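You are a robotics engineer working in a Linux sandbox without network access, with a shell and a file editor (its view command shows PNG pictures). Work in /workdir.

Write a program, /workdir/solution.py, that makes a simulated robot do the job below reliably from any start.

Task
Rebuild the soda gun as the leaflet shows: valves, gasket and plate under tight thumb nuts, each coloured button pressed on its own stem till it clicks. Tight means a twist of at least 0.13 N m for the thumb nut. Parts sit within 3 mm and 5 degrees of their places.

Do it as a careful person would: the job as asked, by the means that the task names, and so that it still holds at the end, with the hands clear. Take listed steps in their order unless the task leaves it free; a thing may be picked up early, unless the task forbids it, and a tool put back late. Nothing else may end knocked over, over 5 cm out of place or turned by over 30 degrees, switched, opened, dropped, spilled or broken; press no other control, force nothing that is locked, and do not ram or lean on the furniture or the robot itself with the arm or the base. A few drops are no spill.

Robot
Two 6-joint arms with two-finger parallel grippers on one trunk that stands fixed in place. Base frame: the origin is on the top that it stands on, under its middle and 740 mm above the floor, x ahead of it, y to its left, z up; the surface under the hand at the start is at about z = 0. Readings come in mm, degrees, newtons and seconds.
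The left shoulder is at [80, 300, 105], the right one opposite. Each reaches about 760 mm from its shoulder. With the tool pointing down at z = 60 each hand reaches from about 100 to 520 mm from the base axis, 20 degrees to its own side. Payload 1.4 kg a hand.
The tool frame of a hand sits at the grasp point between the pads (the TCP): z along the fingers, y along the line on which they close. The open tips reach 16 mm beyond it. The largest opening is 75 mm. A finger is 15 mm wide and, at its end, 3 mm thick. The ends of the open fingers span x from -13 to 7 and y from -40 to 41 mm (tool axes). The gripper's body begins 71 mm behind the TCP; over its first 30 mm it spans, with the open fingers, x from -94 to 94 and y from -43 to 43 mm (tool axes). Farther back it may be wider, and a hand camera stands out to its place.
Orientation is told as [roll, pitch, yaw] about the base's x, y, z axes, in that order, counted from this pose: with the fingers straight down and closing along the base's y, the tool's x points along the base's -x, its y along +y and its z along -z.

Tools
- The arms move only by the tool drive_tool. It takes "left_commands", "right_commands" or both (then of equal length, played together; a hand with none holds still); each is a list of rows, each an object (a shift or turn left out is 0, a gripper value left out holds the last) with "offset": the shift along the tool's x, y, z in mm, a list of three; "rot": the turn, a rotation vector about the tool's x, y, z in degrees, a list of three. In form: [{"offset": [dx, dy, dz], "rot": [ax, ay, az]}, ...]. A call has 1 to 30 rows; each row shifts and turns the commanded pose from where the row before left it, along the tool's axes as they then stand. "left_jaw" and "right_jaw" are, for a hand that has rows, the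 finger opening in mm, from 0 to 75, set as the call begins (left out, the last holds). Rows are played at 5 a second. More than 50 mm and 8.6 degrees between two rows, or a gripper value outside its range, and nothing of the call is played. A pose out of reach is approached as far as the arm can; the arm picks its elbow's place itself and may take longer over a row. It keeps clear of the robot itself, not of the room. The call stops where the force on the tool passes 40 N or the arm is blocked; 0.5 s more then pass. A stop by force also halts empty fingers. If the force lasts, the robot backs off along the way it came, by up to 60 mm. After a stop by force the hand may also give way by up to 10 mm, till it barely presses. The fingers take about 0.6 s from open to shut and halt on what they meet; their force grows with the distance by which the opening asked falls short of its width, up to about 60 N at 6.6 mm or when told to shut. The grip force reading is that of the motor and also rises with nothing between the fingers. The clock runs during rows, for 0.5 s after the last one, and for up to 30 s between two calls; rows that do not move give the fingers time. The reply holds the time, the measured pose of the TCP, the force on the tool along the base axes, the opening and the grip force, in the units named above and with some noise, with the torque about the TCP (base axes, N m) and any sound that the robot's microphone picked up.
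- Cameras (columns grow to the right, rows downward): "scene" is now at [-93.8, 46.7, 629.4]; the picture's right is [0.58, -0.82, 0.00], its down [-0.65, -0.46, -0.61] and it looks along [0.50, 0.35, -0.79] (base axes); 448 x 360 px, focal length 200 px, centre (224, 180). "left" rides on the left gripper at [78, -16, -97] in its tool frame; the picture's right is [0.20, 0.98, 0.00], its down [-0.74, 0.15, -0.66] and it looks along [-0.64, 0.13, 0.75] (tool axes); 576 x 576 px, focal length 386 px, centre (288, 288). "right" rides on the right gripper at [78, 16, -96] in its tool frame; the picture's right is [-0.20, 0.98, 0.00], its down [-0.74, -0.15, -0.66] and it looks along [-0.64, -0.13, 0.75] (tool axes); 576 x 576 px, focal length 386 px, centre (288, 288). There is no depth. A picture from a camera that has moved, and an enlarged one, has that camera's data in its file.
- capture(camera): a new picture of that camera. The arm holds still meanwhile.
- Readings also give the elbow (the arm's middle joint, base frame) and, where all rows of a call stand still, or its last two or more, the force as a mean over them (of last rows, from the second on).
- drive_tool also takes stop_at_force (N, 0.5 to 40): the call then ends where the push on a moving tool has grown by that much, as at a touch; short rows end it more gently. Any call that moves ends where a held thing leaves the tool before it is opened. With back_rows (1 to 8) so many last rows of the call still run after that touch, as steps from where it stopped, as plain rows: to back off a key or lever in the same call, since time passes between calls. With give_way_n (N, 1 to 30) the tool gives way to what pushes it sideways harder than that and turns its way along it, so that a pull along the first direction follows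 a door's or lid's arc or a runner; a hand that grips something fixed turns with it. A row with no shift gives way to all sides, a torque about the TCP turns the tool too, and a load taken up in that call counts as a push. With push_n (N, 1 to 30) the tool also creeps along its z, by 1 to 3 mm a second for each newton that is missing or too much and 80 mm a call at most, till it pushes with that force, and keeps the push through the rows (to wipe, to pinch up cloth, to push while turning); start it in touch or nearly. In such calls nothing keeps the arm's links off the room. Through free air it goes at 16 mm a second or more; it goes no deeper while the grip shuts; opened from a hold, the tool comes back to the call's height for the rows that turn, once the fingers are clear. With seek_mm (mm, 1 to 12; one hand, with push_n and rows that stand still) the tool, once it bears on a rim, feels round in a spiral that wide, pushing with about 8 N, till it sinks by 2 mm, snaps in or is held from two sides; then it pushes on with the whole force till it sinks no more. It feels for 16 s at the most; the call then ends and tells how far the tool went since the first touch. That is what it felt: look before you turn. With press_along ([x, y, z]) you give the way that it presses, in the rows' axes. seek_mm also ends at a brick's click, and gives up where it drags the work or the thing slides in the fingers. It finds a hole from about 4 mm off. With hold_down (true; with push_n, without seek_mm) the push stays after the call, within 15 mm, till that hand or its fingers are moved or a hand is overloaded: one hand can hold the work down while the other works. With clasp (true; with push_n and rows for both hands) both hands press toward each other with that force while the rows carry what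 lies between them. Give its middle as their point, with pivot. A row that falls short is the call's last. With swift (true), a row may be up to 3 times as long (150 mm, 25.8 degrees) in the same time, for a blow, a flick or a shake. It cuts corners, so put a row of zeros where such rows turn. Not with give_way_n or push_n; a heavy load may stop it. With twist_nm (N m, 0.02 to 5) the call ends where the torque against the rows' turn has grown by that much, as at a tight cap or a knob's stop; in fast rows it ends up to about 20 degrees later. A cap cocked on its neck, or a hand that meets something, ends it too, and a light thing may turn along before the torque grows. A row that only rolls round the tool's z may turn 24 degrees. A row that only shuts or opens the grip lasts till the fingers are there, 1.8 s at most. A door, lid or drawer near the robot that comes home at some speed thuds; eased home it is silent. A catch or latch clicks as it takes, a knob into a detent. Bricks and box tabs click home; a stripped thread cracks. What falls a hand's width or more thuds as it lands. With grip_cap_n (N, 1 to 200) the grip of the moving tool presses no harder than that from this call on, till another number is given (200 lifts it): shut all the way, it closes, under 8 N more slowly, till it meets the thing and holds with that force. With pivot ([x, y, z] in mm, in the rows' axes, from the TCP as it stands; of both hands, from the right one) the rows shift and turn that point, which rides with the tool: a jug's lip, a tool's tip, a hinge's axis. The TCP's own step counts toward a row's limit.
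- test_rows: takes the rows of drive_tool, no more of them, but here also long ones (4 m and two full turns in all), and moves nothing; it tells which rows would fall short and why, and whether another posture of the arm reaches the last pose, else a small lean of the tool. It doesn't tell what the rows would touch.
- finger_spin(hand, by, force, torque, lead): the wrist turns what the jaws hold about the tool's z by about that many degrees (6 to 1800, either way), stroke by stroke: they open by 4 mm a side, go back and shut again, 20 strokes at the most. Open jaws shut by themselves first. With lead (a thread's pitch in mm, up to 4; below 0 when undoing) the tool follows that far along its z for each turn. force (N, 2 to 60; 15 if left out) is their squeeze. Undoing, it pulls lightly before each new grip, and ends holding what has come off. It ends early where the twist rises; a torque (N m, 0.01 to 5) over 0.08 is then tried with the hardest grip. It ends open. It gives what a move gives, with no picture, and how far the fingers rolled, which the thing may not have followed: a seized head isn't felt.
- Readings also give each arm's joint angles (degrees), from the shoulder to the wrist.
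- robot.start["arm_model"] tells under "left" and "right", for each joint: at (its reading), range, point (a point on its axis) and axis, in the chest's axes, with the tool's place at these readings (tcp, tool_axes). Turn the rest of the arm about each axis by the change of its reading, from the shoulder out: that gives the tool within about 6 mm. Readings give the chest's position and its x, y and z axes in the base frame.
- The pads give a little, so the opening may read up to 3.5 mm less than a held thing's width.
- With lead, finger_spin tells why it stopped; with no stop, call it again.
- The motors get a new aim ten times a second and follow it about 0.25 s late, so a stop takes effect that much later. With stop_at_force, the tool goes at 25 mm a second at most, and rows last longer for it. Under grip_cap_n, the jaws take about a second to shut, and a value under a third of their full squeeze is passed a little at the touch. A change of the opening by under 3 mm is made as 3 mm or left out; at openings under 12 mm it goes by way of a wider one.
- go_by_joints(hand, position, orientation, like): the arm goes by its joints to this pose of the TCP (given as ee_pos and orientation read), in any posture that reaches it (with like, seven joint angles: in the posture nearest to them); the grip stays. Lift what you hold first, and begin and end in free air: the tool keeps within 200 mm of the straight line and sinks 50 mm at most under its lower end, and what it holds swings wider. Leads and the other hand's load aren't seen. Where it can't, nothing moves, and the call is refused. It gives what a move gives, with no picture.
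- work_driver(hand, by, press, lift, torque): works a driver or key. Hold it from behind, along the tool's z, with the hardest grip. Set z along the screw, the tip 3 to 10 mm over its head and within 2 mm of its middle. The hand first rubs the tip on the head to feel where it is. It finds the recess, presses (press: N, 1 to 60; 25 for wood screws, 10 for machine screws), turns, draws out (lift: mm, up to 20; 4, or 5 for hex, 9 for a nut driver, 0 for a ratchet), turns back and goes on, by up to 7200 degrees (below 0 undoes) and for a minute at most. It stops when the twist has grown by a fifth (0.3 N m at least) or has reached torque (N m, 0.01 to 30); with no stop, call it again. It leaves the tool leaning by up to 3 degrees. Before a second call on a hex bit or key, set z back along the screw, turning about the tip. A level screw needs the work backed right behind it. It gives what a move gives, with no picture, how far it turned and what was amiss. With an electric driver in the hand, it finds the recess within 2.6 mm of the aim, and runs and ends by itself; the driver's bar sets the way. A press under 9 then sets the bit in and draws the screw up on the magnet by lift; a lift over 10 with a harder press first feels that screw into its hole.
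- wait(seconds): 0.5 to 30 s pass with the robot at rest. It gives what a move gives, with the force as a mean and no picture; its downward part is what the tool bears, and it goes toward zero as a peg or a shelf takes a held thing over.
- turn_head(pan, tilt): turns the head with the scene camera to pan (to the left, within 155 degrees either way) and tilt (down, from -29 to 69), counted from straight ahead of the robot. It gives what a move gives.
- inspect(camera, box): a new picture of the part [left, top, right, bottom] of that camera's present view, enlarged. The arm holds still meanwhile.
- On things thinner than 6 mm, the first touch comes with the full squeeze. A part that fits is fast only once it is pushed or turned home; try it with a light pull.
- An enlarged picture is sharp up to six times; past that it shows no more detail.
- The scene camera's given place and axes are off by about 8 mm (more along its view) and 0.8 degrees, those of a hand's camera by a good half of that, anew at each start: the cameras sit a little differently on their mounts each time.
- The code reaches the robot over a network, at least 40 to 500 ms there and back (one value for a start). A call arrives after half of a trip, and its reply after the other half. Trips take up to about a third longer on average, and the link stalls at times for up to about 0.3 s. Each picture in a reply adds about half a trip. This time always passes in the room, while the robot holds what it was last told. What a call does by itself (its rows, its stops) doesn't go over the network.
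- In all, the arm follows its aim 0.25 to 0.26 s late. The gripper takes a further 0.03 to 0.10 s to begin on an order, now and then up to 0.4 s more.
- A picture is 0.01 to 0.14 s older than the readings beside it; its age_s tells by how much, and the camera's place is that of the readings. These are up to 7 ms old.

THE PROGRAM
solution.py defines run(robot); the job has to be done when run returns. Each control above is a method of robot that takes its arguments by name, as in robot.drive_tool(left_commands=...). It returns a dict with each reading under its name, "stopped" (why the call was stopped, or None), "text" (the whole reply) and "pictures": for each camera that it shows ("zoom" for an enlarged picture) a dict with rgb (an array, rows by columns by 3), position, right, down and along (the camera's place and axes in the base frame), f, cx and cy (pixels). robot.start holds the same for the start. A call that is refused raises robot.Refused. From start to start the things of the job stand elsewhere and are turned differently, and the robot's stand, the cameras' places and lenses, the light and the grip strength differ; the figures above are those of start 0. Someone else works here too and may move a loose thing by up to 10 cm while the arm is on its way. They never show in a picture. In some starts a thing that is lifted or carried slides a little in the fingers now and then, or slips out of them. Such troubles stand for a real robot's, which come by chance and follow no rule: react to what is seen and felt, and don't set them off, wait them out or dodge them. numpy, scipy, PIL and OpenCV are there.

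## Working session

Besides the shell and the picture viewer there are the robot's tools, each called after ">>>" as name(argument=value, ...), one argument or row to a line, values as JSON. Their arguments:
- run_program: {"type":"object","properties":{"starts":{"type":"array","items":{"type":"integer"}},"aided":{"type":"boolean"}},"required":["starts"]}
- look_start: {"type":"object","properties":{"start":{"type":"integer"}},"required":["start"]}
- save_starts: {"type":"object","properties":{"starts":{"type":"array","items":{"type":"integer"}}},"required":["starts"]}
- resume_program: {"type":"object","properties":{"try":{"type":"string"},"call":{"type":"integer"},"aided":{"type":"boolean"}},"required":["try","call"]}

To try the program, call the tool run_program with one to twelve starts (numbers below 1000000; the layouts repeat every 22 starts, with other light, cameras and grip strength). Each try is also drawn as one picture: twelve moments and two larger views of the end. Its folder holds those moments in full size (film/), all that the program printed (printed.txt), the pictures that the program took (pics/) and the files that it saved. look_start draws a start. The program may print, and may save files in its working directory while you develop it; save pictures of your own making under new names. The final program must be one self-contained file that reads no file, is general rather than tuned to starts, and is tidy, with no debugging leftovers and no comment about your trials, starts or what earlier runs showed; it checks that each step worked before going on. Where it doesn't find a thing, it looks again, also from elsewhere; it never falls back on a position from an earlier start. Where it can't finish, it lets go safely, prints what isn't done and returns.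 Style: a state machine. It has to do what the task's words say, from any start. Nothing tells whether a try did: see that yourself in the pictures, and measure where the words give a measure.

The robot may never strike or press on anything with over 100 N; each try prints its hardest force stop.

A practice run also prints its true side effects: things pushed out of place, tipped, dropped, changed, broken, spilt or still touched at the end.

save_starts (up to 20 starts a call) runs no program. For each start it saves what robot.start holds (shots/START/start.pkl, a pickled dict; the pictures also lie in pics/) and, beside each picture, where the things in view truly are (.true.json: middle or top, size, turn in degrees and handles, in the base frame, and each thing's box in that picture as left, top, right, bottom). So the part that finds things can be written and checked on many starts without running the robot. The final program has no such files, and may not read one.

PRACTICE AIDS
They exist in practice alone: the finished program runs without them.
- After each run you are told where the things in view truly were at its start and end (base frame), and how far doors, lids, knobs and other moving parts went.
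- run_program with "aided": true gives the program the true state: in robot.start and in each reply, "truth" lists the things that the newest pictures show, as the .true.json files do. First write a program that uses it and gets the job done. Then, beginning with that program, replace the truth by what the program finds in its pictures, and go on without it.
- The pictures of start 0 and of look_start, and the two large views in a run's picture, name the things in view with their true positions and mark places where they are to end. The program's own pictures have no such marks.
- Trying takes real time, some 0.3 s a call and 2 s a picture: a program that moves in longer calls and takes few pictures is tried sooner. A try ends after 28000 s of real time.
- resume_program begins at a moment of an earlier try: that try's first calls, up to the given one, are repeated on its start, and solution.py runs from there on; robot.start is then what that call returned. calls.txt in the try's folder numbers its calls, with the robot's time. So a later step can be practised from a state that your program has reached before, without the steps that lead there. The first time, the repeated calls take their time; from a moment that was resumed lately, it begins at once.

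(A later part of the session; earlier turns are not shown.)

View /workdir/out/a.png

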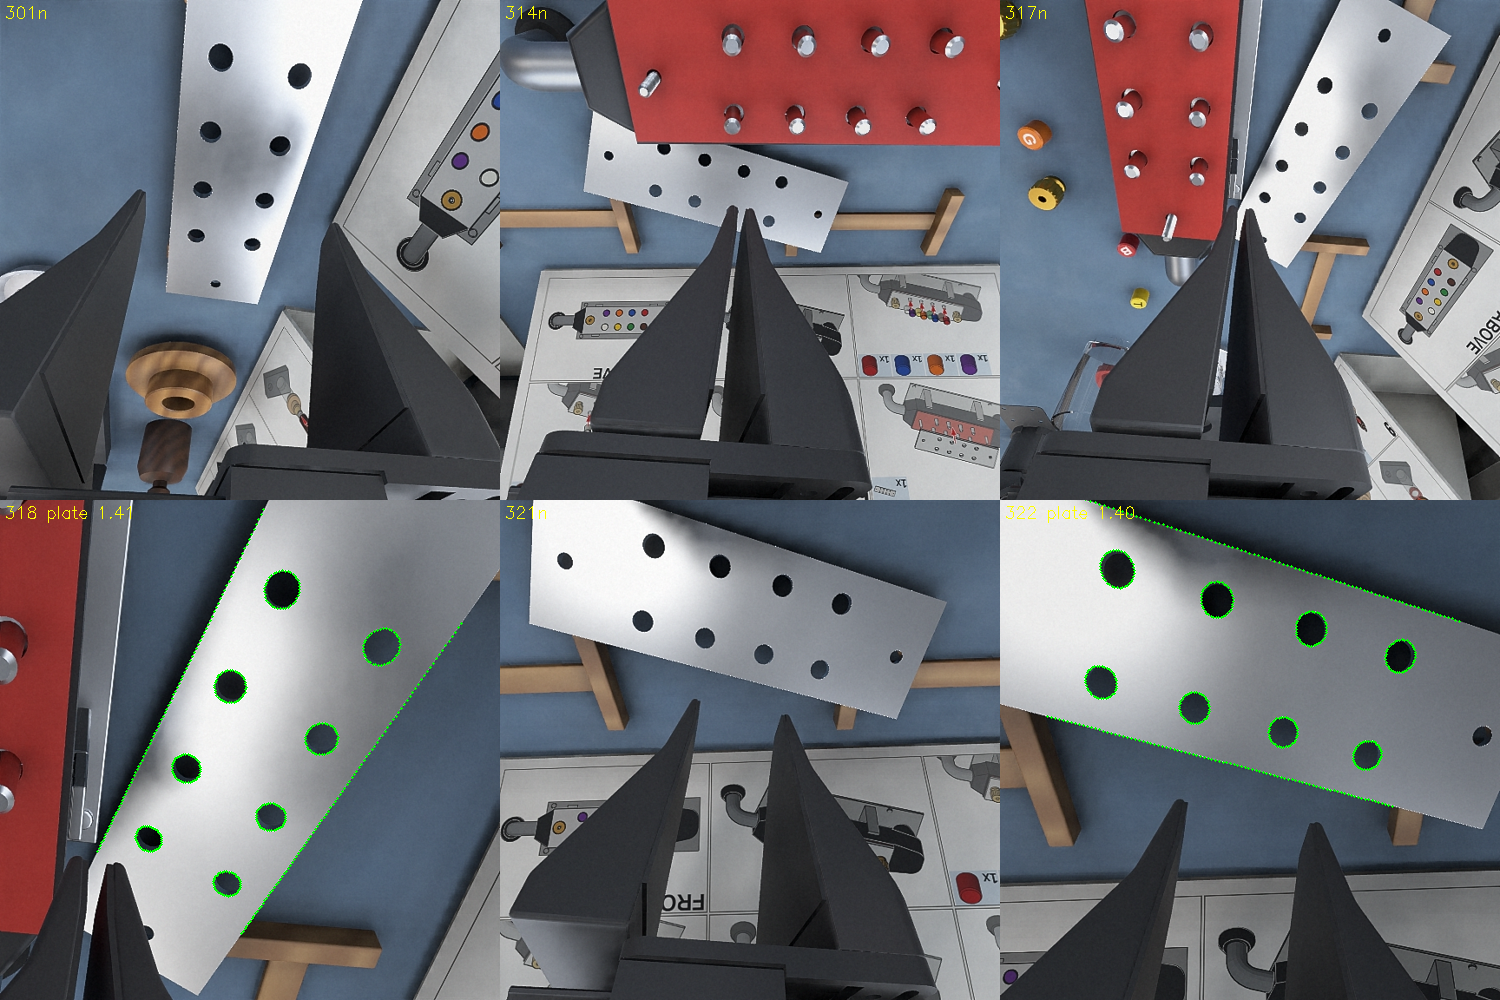

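```bash
cd /workdir && export OMP_NUM_THREADS=1; cat src/d_parts.py | sed -n 1,330p
```

```text
# ------------------------------------------------------------------------------------- parts

@dataclass
class Grip:
    """How a part is held: its width there, the height over its foot, and the force.

    The overhang is how far the fingertips may come down on what the part rests on.
    """
    width: float
    height: float
    force: float
    overhang: float = 0.0


@dataclass(eq=False)
class Shape:
    """A round part: its outline as (radius, height) from the foot up, and the edges that show.

    The clarity is the share of these edges that a picture commonly brings out.
    """
    name: str
    outline: list
    circles: list
    sides: list
    clarity: float = 0.88
    grip: Grip = None

    @property
    def height(self):
        return self.outline[-1][1]

    @property
    def radius(self):
        return max(radius for radius, _ in self.outline)

    @property
    def frame_width(self):
        """How many mm a close picture of it should span."""
        return 45 + self.height * 0.7

    def corners(self):
        return np.array([radius * heading(angle) + UP * height
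                         for radius, height in self.outline for angle in range(0, 360, 30)])

    def flipped(self, pose):
        return pose @ frame(turn([0, 180, 0]), UP * self.height)

    def nearest(self, pose, target):
        """The pose at the target that takes the least turn from this one."""
        axis = np.cross(pose[:3, 2], target[:3, 2])
        swing = unit(axis) * bearing([pose[:3, 2] @ target[:3, 2], length(axis)])
        return frame(turn(swing) @ pose[:3, :3], target[:3, 3])

    def resting(self, middle, level, tilt, yaw=0.0):
        """The pose in which it stands (tilt 0), lies (90) or stands upside down (180) there."""
        rotation = turn(UP * yaw) @ turn([0, tilt, 0])
        height = self.radius if tilt == 90 else self.height / 2
        return frame(rotation, np.r_[middle[:2], level + height] - rotation[:, 2] * self.height / 2)

    def contains(self, points):
        radii, heights = np.transpose(self.outline)
        return length(points[..., :2]) < np.interp(points[..., 2], heights, radii, 0, 0) - 0.12

    def edges(self, pose, eye, spacing):
        """Points of the edges that are seen from the eye, and the edges' directions there."""
        eye = carried(inverse(pose), eye)
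        points, directions = [], []
        for radius, height in self.circles:
            around = np.linspace(0, 2 * np.pi, int(2 * np.pi * radius / spacing) + 4, endpoint=False)
            cos, sin = np.cos(around), np.sin(around)
            points.append(np.c_[radius * cos, radius * sin, np.full(len(around), height)])
            directions.append(np.c_[-sin, cos, 0 * sin])
        for (radius, low, high), side in itertools.product(self.sides, (-1, 1)):
            grazing = np.degrees(np.arccos(radius / max(length(eye[:2]), radius)))
            heights = np.arange(low, high, spacing)
            points.append(radius * heading(bearing(eye) + side * grazing) + heights[:, None] * UP)
            directions.append(np.tile(UP, (len(heights), 1)))
        points, directions = np.concatenate(points), np.concatenate(directions)
        steps = np.array([0.5, 1, 2, 3, 4.5, 6, 8, 11, 14, 18, 23])
        seen = ~self.contains(points[:, None] + unit(eye - points)[:, None] * steps[:, None]).any(1)
        return carried(pose, points[seen]), directions[seen] @ pose[:3, :3].T


SPOOL = Shape("valve", [(3.3, 0), (4.8, 1.6), (4.8, 19), (3.5, 19.01), (3.5, 35.6), (2.3, 37)],
              [(3.3, -0.3), (4.8, 1.4), (4.95, 4.9), (4.85, 6.35), (4.95, 13.9), (4.85, 15.35), (4.8, 19.05),
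               (3.5, 19.2), (3.5, 35.6), (2.3, 37)], [(4.8, 1.6, 19), (3.5, 19, 35.6)],
              0.63, Grip(7, 31, 40))
BUTTON = Shape("button", [(7.5, 0), (7.5, 13), (6.5, 14)],
               [(3.7, 0), (7.5, 0), (7.5, 13), (6.5, 14)], [(7.5, 0, 13)], grip=Grip(15, 10.5, 50))
NUT = Shape("thumb nut", [(8, 0), (8, 3), (7, 5), (7, 7), (10, 8), (10, 19), (9, 20)],
            [(2.8, 0), (8, 0), (8, 3), (9, 20), (2.8, 20)], [(10.1, 8, 19)],
            grip=Grip(20, 15, 40))
ROUND = [SPOOL, BUTTON, NUT]
# What the parts go into or onto, each told from its top.
BORE = Shape("bore", [(0, -0.01), (0, 0)], [(5.3, 0)], [])
HOLE = Shape("hole", [(0, -0.01), (0, 0)], [(4.5, 0)], [])
STEM = Shape("stem", [(3.5, -11), (3.5, -1.4), (2.3, 0)], [(3.5, -1.4), (2.3, 0)], [(3.5, -10, -1.4)], 0.7)
STUD = Shape("stud", [(2.5, -13), (2.5, -1.5), (1.5, 0)], [(2.5, -1.5), (1.5, 0)], [(2.5, -12, -1.5)], 0.7)


@dataclass(eq=False)
class Pattern:
    """Round marks at the places of the bores, which are found and fitted as one thing."""
    mark: Shape
    height: float = 0.0
    clarity: float = 0.8

    def edges(self, pose, eye, spacing):
        edges = [self.mark.edges(pose @ frame(None, place + UP * self.height), eye, spacing)
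                 for place in BORES]
        return tuple(map(np.concatenate, zip(*edges)))


@dataclass(eq=False)
class Sheet(Pattern):
    """The gasket or the plate. Its own y runs along it."""
    name: str = ""
    grip: Grip = None
    frame_width = 150

    def corners(self):
        return surface(box((-28.5, 28.5), (-89, 89), (0, self.height)), 15)

    def nearest(self, pose, target):
        return target @ flat_frame(0, 0, 0 if pose[:3, 0] @ target[:3, 0] > 0 else 180)

    def edges(self, pose, eye, spacing):
        points, directions = super().edges(pose, eye, spacing)
        sides = carried(pose, box((-28.5, 28.5), np.arange(-56, 56, 1.5 * spacing), [self.height]))
        return np.r_[points, sides], np.r_[directions, np.tile(pose[:3, 1], (len(sides), 1))]


GASKET = Sheet(HOLE, 2.5, 0.7, "gasket", Grip(57, 1.2, 15, 5))
PLATE = Sheet(HOLE, 4.0, 0.7, "plate", Grip(57, 2, 45, 5))

# The buttons' hue, saturation and brightness beside the table, and how these vary with the light.
COLOURS = {"white": ((0, 0.02, 1.65), (200, 0.05, 0.22)), "yellow": ((49, 0.65, 1.6), (5, 0.17, 0.3)),
           "green": ((137, 0.55, 1.0), (15, 0.17, 0.25)), "brown": ((8, 0.28, 0.72), (20, 0.13, 0.13)),
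           "purple": ((269, 0.52, 1.17), (9, 0.12, 0.2)), "orange": ((24, 0.74, 1.6), (5, 0.15, 0.22)),
           "blue": ((222, 0.66, 1.35), (7, 0.14, 0.25)), "red": ((357, 0.62, 1.33), (6, 0.16, 0.2))}
TABLE_BLUE = np.array([0.7, 0.83, 1.0])

# The finger's outline, from its tip up: z, the x of its two edges, and its thickness.
FINGER = [(14.5, -5, 5.5, 3), (9, -10, 7, 4), (-2, -19, 7.5, 6), (-13, -30, 7.5, 7.5),
          (-32, -46, 8, 14), (-44, -64, 9, 18), (-55, -94, 10, 21), (-71, -94, 10, 21)]
# Rack, wrist and camera, in the tool's frame.
HAND_BLOCKS = [box((-94, 13), (-45, 45), (-101, -71)), box((-82, -6), (-38, 38), (-240, -101)),
               box((58, 112), (-42, 12), (-135, -108)), box((72, 96), (-40, 10), (-108, -83))]


def hand_pieces(opening):
    """The corners of the hand's convex pieces, in the tool's frame."""
    pieces = list(HAND_BLOCKS)
    for side, ends in itertools.product((-1, 1), zip(FINGER, FINGER[1:])):
        pieces.append(np.array([[x, side * (opening / 2 + y), z] for z, far, near, thickness in ends
                                for x in (far, near) for y in (0, thickness)]))
    return pieces


def surface(corners, spacing):
    """Points on the faces of a piece with eight corners."""
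    grid = corners.reshape(2, 2, 2, 3)
    for axis in range(3):
        ends = np.moveaxis(grid, axis, 0)
        grid = np.linspace(*ends, int(np.ceil(length(ends[1] - ends[0]).max() / spacing)) + 1, axis=axis)
    outer = np.ones(grid.shape[:3], bool)
    outer[1:-1, 1:-1, 1:-1] = False
    return grid[outer]


@cache
def hand_points(opening):
    """Points all over the hand, and the room that each of them should have."""
    points = np.concatenate([surface(piece, 2.5 + length(piece.mean(axis=0)) / 13)
                             for piece in hand_pieces(opening)])
    return points, 0.4 + length(points - [0, 0, 8]) / 25


def paint(view, pieces, margin):
    """The pixels that convex pieces cover, with a margin in mm."""
    mask = np.zeros(view.rgb.shape[:2], np.uint8)
    for corners in pieces:
        ends = np.array(list(itertools.combinations(corners, 2)))
        points = np.linspace(ends[:, 0], ends[:, 1], 12).reshape(-1, 3)
        points = points[(points - view.eye) @ view.camera[:3, 2] > 15]
        if len(points) > 2:
            hull = cv2.convexHull(np.clip(view.pixels(points), -2e4, 2e4).astype(np.int32))
            cv2.fillConvexPoly(mask, hull, 1)
            cv2.polylines(mask, [hull], True, 1, int(2 * margin * view.scale(points).min()) + 1)
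    return mask > 0


def agreement(layers, normals):
    """How well the picture's edges agree with these normals, for each trial of the last axes."""
    doubled = np.c_[normals[:, 0] ** 2 - normals[:, 1] ** 2, 2 * normals.prod(axis=1)]
    weights = length(doubled)
    return (np.tensordot(doubled.astype(np.float32), layers[:, :2], 2)
            / np.maximum(np.tensordot(weights, layers[:, 2], 1),
                         max(0.7 * weights.sum(), 0.2 * len(weights))))


def best_of(findings):
    return max(findings, key=lambda finding: finding[1])


class Edges:
    """Finds and fits parts by the edges in a picture, wherever the hand doesn't cover it."""

    def __init__(self, view, solids=()):
        self.view, self.solids = view, list(solids)
        hand = [carried(view.tool, piece) for piece in hand_pieces(view.opening)[4:]]
        hand.append(carried(view.tool, hand_pieces(0)[0]))
        self.free = ~paint(view, hand, 0.7 if view.focal > 800 else 1.5)
        tones = self.tones()
        across, down = (cv2.Sobel(tones, -1, *order) / 8 for order in ((1, 0), (0, 1)))
        self.grain = 2.5 * np.sqrt(np.median((across ** 2 + down ** 2).sum(2))) + 0.01
        xx, yy, xy = (cv2.GaussianBlur(product.sum(2), (0, 0), 0.6)
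                      for product in (across ** 2, down ** 2, across * down))
        field = np.dstack([xx - yy, 2 * xy]) * (self.free / (xx + yy + self.grain ** 2))[..., None]
        self.layers = np.dstack([field, self.free]).astype(np.float32)

    def tones(self):
        return cv2.GaussianBlur(np.sqrt(self.view.rgb.astype(np.float32) + 4), (0, 0),
                                0.7 + self.view.focal / 3000)

    def busyness(self):
        """How much each pixel's surroundings show edges of more than one direction."""
        strength = length(self.layers[..., :2])
        strong = self.layers[..., :2] * (strength ** 2)[..., None]
        width = 6 * self.view.focal / 386
        return (cv2.GaussianBlur(strength ** 3, (0, 0), width)
                - length(cv2.GaussianBlur(strong, (0, 0), width)))

    def outline(self, shape, pose):
        """Points of a part's edges, their pixels, and the edges' normals, as long as they show."""
        spacing = max(0.6, 1.3 / self.view.scale(pose[:3, 3]))
        points, directions = shape.edges(pose, self.view.eye, spacing)
        pixels = self.view.pixels(points)
        along = (self.view.pixels(points + 0.01 * directions) - pixels) * 100 / self.view.scale(pose[:3, 3])
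        along *= in_sight(self.solids, self.view.eye, points + 0.5 * UP)[:, None] + 1e-6
        return points, pixels, along[:, ::-1] * [1, -1]

    def search(self, shape, pose, reach):
        """Slides a part over its level by up to that many mm. Gives the best pose and its score."""
        view = self.view
        _, pixels, normals = self.outline(shape, pose)
        middle = carried(pose, UP * shape.height / 2)
        stride = max(1, int(view.scale(middle) / 4))
        half = int(reach * view.scale(middle) / stride) * stride
        pixels = np.clip(np.rint(pixels), -half - 1, np.add(view.rgb.shape[1::-1], half)).astype(int)
        corner = pixels.min(axis=0) - half
        patch = cv2.warpAffine(self.layers, np.c_[np.eye(2), -corner],
                               (pixels.max(axis=0) + half + 1 - corner).tolist(), flags=cv2.INTER_NEAREST)
        windows = sliding_window_view(patch, (2 * half + 1,) * 2, axis=(0, 1))[..., ::stride, ::stride]
        columns, rows = (pixels - corner - half).T
        scores = agreement(windows[rows, columns], normals) / shape.clarity
        slide = np.array(np.unravel_index(scores.argmax(), scores.shape))[::-1] * stride - half
        shift = view.on_level(view.pixels(middle) + slide, middle[2]) - middle
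        return shifted(pose, shift), float(scores.max())

    def try_shifts(self, shape, pose, shifts):
        """The best of the poses that these shifts lead to, and its score."""
        points, _, normals = self.outline(shape, pose)
        pixels = self.view.pixels(points[:, None] + shifts)
        layers = sample(self.layers, pixels) * self.view.inside(pixels)[..., None]
        scores = agreement(layers.swapaxes(1, 2), normals) / shape.clarity
        return shifted(pose, shifts[scores.argmax()]), float(scores.max())

    def fit(self, shape, pose, spread, axes=None):
        """Refines a part's pose. The spread tells how far it may shift and turn along the axes."""
        view, axes = self.view, np.eye(3) if axes is None else axes
        middle = carried(pose, UP * shape.height / 2)
        scale, change, tones = view.scale(middle), np.zeros(6), self.tones()

        def moved(by):
            return shifted(turned(pose, axes @ by[3:], middle), axes @ by[:3])

        for reach in (0.7, 0.5, 0.35, 0.25, 0.25):
            points, pixels, normals = self.outline(shape, moved(change))
            shares, normals = length(normals), unit(normals)
            steps = np.linspace(-1, 1, 21) * max(reach * scale, 2)
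            places = pixels[:, None] + normals[:, None] * steps[:, None]
            ahead, behind = (sample(tones, places + k * normals[:, None]) for k in (0.5, -0.5))
            slopes = length(ahead - behind)
            nearness = np.exp(-0.5 * (steps / steps[-1]) ** 2 * (reach > 0.3))
            offsets = peak_places(slopes * nearness, steps)
            strength = slopes.max(1) ** 2 / (slopes.max(1) ** 2 + (2 * self.grain) ** 2)
            usable = view.inside(pixels) & (sample(self.free, places).min(1) > 0.99)
            weights = usable * shares * strength * (np.abs(offsets) < 0.9 * steps[-1])
            own = carried(inverse(moved(change)), points)
            slope = np.transpose([((view.pixels(carried(moved(change + 0.01 * step), own)) - pixels)
                                   * normals).sum(1) / 0.01 for step in np.eye(6)])
            step, tolerance = np.zeros(6), max(0.07 * scale, 0.35)
            for width in (4, 2, 1):
                trust = weights / (1 + ((offsets - slope @ step) / tolerance / width) ** 2)
                trust /= (2 * tolerance) ** 2
                step = np.linalg.solve(slope.T @ (slope * trust[:, None]) + np.diag(1 / np.square(spread)),
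                                       slope.T @ (trust * offsets) - change / np.square(spread))
            change += step
        return moved(change), self.search(shape, moved(change), 0)[1]

    def locate(self, shape, poses, reach, spread):
        """The refined pose and the score of the one among these poses that fits best."""
        return self.fit(shape, best_of(self.search(shape, pose, reach) for pose in poses)[0], spread)


def colour_gap(colour, name):
    """How ill a colour that is told as red, green and blue goes with a name."""
    mean, spread = COLOURS[name]
    gap = wrapped(cv2.cvtColor(np.float32([[colour]]), cv2.COLOR_RGB2HSV)[0, 0] - mean)
    return np.sum((gap / spread) ** 2 + 2 * np.log(spread))


@dataclass(eq=False)
class Part:
    """A part where it was last seen, or where it was put. Its pose is that of its foot."""
    shape: Shape
    pose: np.ndarray
    score: float = 1.0
    colour: np.ndarray = None
    attempts: int = 0

    @property
    def kind(self):
        if self.shape is not BUTTON or self.colour is None:
            return self.shape.name
        return min(COLOURS, key=lambda name: colour_gap(self.colour, name)) + " button"

    @property
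    def middle(self):
```

```bash
cd /workdir && cat src/f_finder.py
```

```text
# ------------------------------------------------------------------------------------ finder

UPRIGHT = [(0, 0)]
ANY_WAY = UPRIGHT + [(90, yaw) for yaw in range(0, 360, 10)] + [(180, 0)]


def by_score(parts):
    return sorted(filter(None, parts), key=lambda part: -part.score)


def is_new(part, known):
    return not any(other.shape in ROUND and length(other.middle - part.middle) < 8 for other in known)


class Finder:
    """Finds the parts in one picture."""

    def __init__(self, bench, view):
        self.bench, self.view, self.supports = bench, view, bench.supports()
        fitted = [part.solid for part in bench.parts if bench.fitted(part)]
        self.solids = self.supports + bench.fixtures + fitted
        self.edges = Edges(view, self.solids)

    def spots(self, known):
        """The pixels at which something small stands out that is none of the known parts."""
        busyness = self.edges.busyness()
        while busyness.max() > 0.13:
            pixel = np.array(np.unravel_index(busyness.argmax(), busyness.shape))[::-1]
            cv2.circle(busyness, pixel.tolist(), int(self.view.focal / 24), 0, -1)
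            if not any(self.covers(part, pixel) for part in known() if part.shape in ROUND):
                yield pixel

    def shows(self, part):
        """Whether the picture shows the place of a part well enough to tell if it is there."""
        pixels = self.view.pixels(part.axis)
        return (self.view.inside(pixels, 6).all() and sample(self.edges.free, pixels).min() > 0.9
                and self.view.scale(part.middle) > 1.1 and self.in_the_open(part))

    def in_the_open(self, part, share=0.4):
        return part.shape not in ROUND or in_sight(self.solids, self.view.eye, part.axis + UP).mean() > share

    def covers(self, part, pixel):
        reach = (part.shape.radius + 3) * self.view.scale(part.middle)
        return length(self.view.pixels(part.axis) - pixel).min() < reach

    def is_level(self, point, level):
        """Whether that level is the one that things rest on at the point."""
        under = point[None] * [1, 1, 0] + UP * (level - 0.5)
        return ((level == 0 or clearance(self.supports, under, enough=1) < 0)
                and clearance(self.solids, under + 1.5 * UP, enough=1) > 0)

    def best(self, pixel, level, shape, ways):
        """The part of that shape that fits best near the pixel, if it can rest there."""
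        found = []
        for tilt, yaw in ways:
            height = shape.radius if tilt == 90 else shape.height / 2
            pose = shape.resting(self.view.on_level(pixel, level + height), level, tilt, yaw)
            found.append(Part(shape, *self.edges.search(shape, pose, 9)))
        part = by_score(found)[0]
        rests = self.is_level(part.middle, level) and clearance(self.solids, part.axis[2:]) > 2
        return part if rests else None

    def candidates(self, pixel, shapes, ways, levels=None):
        """The parts that may be at a pixel, the likeliest first."""
        found = []
        for level in levels or {0, *(round(solid.high[2], 1) for solid in self.supports)}:
            point = self.view.on_level(pixel, level + 9)
            if (length(point - self.bench.arm.foot) < 640 and self.view.scale(point) > 1.1
                    and any(self.is_level(self.view.on_level(pixel, level + h), level) for h in (5, 14, 23))
                    and in_sight(self.solids, self.view.eye, point)[0]):
                found += [self.best(pixel, level, shape, ways) for shape in shapes]
        return by_score(found)

    def sheets(self, sheet):
        """Where a sheet may lie, flat or aslant, as told by the pattern of its holes."""
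        view = self.view
        for level in (3, 16, 40, 66, 88):
            pairs = replace(self.bench.covers[sheet], top=level).discover([view])
            if pairs:
                holes, middles = (np.array(points) for points in zip(*pairs))
                sights = np.ascontiguousarray(view.sights(view.pixels(middles))[:, :2])
                _, swing, shift = cv2.solvePnP(holes, sights, np.eye(3), None, flags=cv2.SOLVEPNP_IPPE)
                top = view.camera @ frame(cv2.Rodrigues(swing)[0], shift[:, 0])
                if top[2, 2] > 0.5 and -3 < top[2, 3] < 110:
                    yield Part(sheet, top @ frame(None, -UP * sheet.height))

    def measure(self, part, reach=9):
        """The part as a close picture shows it, near its place and resting about as it did."""
        if part.shape not in ROUND:
            pose, score = Edges(self.view).locate(part.shape, [part.pose], reach, [3, 3, 1, 1, 1, 3])
            red, green, _ = np.median(sample(self.view.rgb, self.view.pixels(carried(
                pose, box((-5, 5), (-28, 0, 28), [part.shape.height])))), axis=0)
            return replace(part, pose=pose, score=score * ((red > 1.6 * green) == (part.shape is GASKET)))
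        swings = range(-24, 25, 6) if part.lying else [0]
        poses = [turned(part.pose, UP * swing, part.middle) for swing in swings]
        if part.tilt > 45:
            poses += [part.shape.flipped(pose) for pose in poses]
        pose, score = self.edges.locate(part.shape, poses, reach, [3, 3, 0.1, 0.1, 0.1, 5])
        if part.lying:
            # Much else has the straight sides of a lying part, or its circles, but seldom both.
            score = min(score, *(self.edges.search(replace(part.shape, **{edges: []}), pose, 0)[1] + 0.1
                                 for edges in ("sides", "circles")))
        part = replace(part, pose=pose, score=score)
        colour = self.colour(part)
        return part if colour is None else replace(part, colour=colour)

    def colour(self, part):
        """The colour of a button's bright side beside the table's, or None if too little is seen."""
        if part.shape is not BUTTON:
            return None
        skin = replace(BUTTON, circles=[(7.5, 6.3), (7.5, 8.4), (7.5, 10.5), (5.9, 14)], sides=[])
        points, pixels, _ = self.edges.outline(skin, part.pose)
        pixels = pixels[self.view.inside(pixels) & (sample(self.edges.free, pixels) > 0.9)
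                        & in_sight(self.solids, self.view.eye, points - 2 * UP)]
        if len(pixels) < 10:
            return None
        coarse = self.view.rgb[::4, ::4]
        table = coarse[length(tint(coarse) - tint(self.bench.table_colour)) < 0.08]
        table = np.median(table, axis=0) if len(table) > 100 else self.bench.table_colour
        colours = sample(self.view.rgb, pixels)
        bright = colours[colours.sum(1) >= np.median(colours.sum(1))]
        return np.median(bright, axis=0) / table * TABLE_BLUE


def rated(part, finders):
    """The part with the score and the colour that all the pictures give it, or None if unseen."""
    finders = [finder for finder in finders if finder.shows(part)]
    if not finders:
        return None
    poses, scores = zip(*(finder.edges.search(part.shape, part.pose, 2.0) for finder in finders))
    colours = [finder.colour(replace(part, pose=pose)) for finder, pose in zip(finders, poses)]
    colours = [colour for colour in colours if colour is not None]
    middle = np.average([pose[:3, 3] for pose in poses], axis=0, weights=np.square(scores) + 1e-6)
    return replace(part, pose=frame(part.pose[:3, :3], middle),
                   score=(sum(scores) + 0.3) / (len(scores) + 0.5),
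                   colour=np.median(colours, axis=0) if colours else None)


class Scout:
    """Keeps the bench's list of parts up to date, and measures what the hand works on."""

    # By how much the hand is turned at the lookouts, in each round of a search.
    SWERVES = (0, -25, 50)

    def __init__(self, bench):
        self.bench, self.hand, self.arm = bench, bench.hand, bench.arm
        self.settled, self.round = [], None
        self.sheet_shifts = {}

    def take_stock(self, views):
        """Lists the round parts that stand upright in these pictures."""
        bench, finders = self.bench, [Finder(self.bench, view) for view in views]

        def admit(guesses):
            for part in by_score(rated(guess, finders) for guess in guesses):
                others = [other for other in bench.parts
                          if other.shape in ROUND and length(other.middle - part.middle) < 13]
                if part.score > 0.64 and all(other.score < part.score - 0.1 for other in others):
                    bench.parts = [other for other in bench.parts if other not in others] + [part]

        admit(part for part in bench.sockets() if part.middle[2] < 30)
        for finder in finders:
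            for pixel in finder.spots(lambda: [part for part in bench.parts if part.score > 0.8]):
                guesses = finder.candidates(pixel, ROUND, UPRIGHT, [0, 3])[:2]
                admit(part for part in guesses if part.score > 0.62)

    def sight_gun(self):
        """Measures the gun from the two postures in which the sheets are laid on and hide it."""
        gun = self.bench.gun.pose
        for side in (-90, 90):
            self.bench.travel(tool_pose(gun[:3, 3] + 42 * UP, bearing(gun[:3, 0]) + side), left_jaw=70)
            pose, score = Edges(self.hand.look(gun[:3, 3], 130)).locate(
                Pattern(BORE), [gun], 4, [2, 2, 1, 0.2, 0.2, 0.5])
            self.sheet_shifts[side] = pose @ inverse(gun) if score > 0.6 else frame()

    def close_look(self, part):
        return Finder(self.bench, self.hand.look(part.middle, part.shape.frame_width))

    def confirm(self, part, reach=9):
        """Looks closely at a part and notes where it is. Returns it, or None if it isn't seen."""
        seen = self.close_look(part).measure(part, reach)
        if seen.score < 0.6:
            return None
        self.bench.forget(part)
        self.bench.admit(seen)
        return seen

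    def identify(self, guess, wanted):
        """Looks closely at what may be a part, and notes what it is.

        A part of another kind than the wanted one has to show beyond doubt.
        """
        finder, guesses = self.close_look(guess), [guess]
        if guess.shape in ROUND:
            guesses += finder.candidates(finder.view.pixels(guess.middle), ROUND, ANY_WAY)[:3]
        sockets = [part for part in self.bench.sockets() if length(part.middle - guess.middle) < 20]
        parts = by_score([finder.measure(part) for part in guesses]
                         + [finder.measure(part, 2) for part in sockets])
        part = next(filter(finder.in_the_open, parts), None)
        if part and not self.bench.fitted(part) and part.score > (
                0.75 if part.kind == wanted else 0.88 if part.tilt < 45 else np.inf):
            self.bench.admit(part)
            self.settled += [guess, part]
        elif parts[0].score < 0.55 and finder.in_the_open(guess, 0.8):
            self.settled.append(guess)

    def glance(self, part):
        """Makes sure that nothing unknown stands near a part that the fingers are to take."""
        finder = Finder(self.bench, self.hand.look())
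        for pixel in finder.spots(lambda: self.bench.parts):
            if length(finder.view.on_level(pixel, 10) - part.middle) < 70:
                for guess in finder.candidates(pixel, ROUND, UPRIGHT, [0, 3])[:1]:
                    if guess.score > 0.7 and is_new(guess, self.bench.parts):
                        self.identify(guess, part.kind)

    def tour(self, point):
        """The steps of a search: in each round, the lookouts from the point outward."""
        self.round = None
        radius = np.clip(length((point - self.arm.foot)[:2]), 150, 440)
        places = [(self.arm.azimuth(point), radius, 135, spin, 0) for spin in (0, -85, 85)]
        places += sorted(LOOKOUTS, key=lambda at: length(self.arm.foot + heading(at[0]) * at[1] - point))
        return [(number, (*place, np.clip(spin + swerve, -105, 105), pitch))
                for number, swerve in enumerate(self.SWERVES) for *place, spin, pitch in places]

    def scan(self, seat, number, lookout):
        """Looks closely at each thing that may be the seat's part, till that is found.

        Each round after the first doubts all that is known of the loose parts.
        """
        bench, shape = self.bench, seat.shape
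        if number != self.round:
            self.round = number
            self.settled = [part for part in bench.parts
                            if bench.fitted(part) or not (number or bench.surplus(part.kind))]
        bench.travel(bench.lookout(*lookout), left_jaw=4)
        finder = Finder(bench, self.hand.look())
        guesses = [Part(shape, part.pose, finder.edges.search(shape, part.pose, 2)[1])
                   for part in bench.sockets() if finder.shows(part)]
        if shape in ROUND:
            for pixel in finder.spots(lambda: self.settled):
                guesses += filter(finder.in_the_open, finder.candidates(pixel, [shape], ANY_WAY)[:1])
        else:
            guesses += finder.sheets(shape)
        for guess in by_score(guesses):
            likely = guess.score > 0.55 - 0.08 * number and is_new(guess, self.settled)
            if likely and not bench.parts_for(seat):
                self.identify(guess, seat.kind)

    def gauge(self, part, hold, trust):
        """The pose that the held part has in the tool's frame, or None if it isn't seen there.

        The trust is what each mm and degree away from the expected pose takes off a score.
        """
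        shape, grip = part.shape, UP * part.shape.grip.height
        view = self.hand.look(carried(self.hand.pose @ hold, UP * shape.height / 2), shape.frame_width)
        edges, axes = Edges(view), view.tool[:3, :3]
        pose = view.tool @ squeezed(shape, hold)
        spread = [2, 0.3, 2, 0.5, 5, 0.1] if shape in ROUND else [2, 1, 2, 1, 4, 1]

        def fitted(swings, reach, slides):
            shifts = box(np.arange(-reach, reach, 0.3), np.linspace(-0.5, 0.5, 5), slides) @ axes.T
            poses = [turned(pose, axes[:, 1] * swing, carried(pose, grip)) for swing in swings]
            start = best_of(edges.try_shifts(shape, swung, shifts) for swung in poses)[0]
            return edges.fit(shape, start, spread, axes)

        def credit(found):
            change = inverse(pose) @ found[0]
            return found[1] - trust * (length(turn_of(change[:3, :3])) + length(carried(change, grip) - grip))

        found, score = max([fitted([swing], 3, [0]) for swing in (0, -4, 4)]
                           + [fitted(range(-44, 45, 4), 5, (-3, 0, 3, 6, 9))], key=credit)
        slide = view.depth_shift(carried(found, grip), carried(pose, grip))
        found = shifted(found, slide * min(0.75, 1.5 / max(length(slide), 0.1)))
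        return inverse(view.tool) @ found if score > 0.5 else None

    def rim(self, seat, held):
        """The pose at which the held part meets the gun, as seen from the hand's posture."""
        if seat.mark is None:
            side = 90 if self.hand.pose[:3, 1] @ seat.pose[:3, 0] < 0 else -90
            return self.sheet_shifts[side] @ seat.rim
        view = self.hand.look(seat.rim[:3, 3], 45)
        pose, score = Edges(view, [held.solid]).locate(seat.mark, [seat.rim], 2.5, [2, 2, 0.1, 0.1, 0.1, 0.1])
        slide = view.depth_shift(pose[:3, 3], seat.rim[:3, 3], weights=(1, 1, 9))
        return shifted(pose, slide) if score > 0.6 else seat.rim

    def seated(self, seat):
        """The part that a close picture shows on a seat, or None."""
        part = Part(seat.shape, seat.pose)
        finder = self.close_look(part)
        if seat.shape in ROUND:
            poses = [seat.pose] + [shifted(seat.pose, -UP * NUT_TRAVEL)] * (seat.shape is NUT)
            part = Part(seat.shape, *finder.edges.locate(seat.shape, poses, 1.5, [0.5, 0.5, 2, 1, 1, 0.1]))
        else:
            part = finder.measure(part, 2)
        return part if part.score > 0.6 and seat.bears(part) else None
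```

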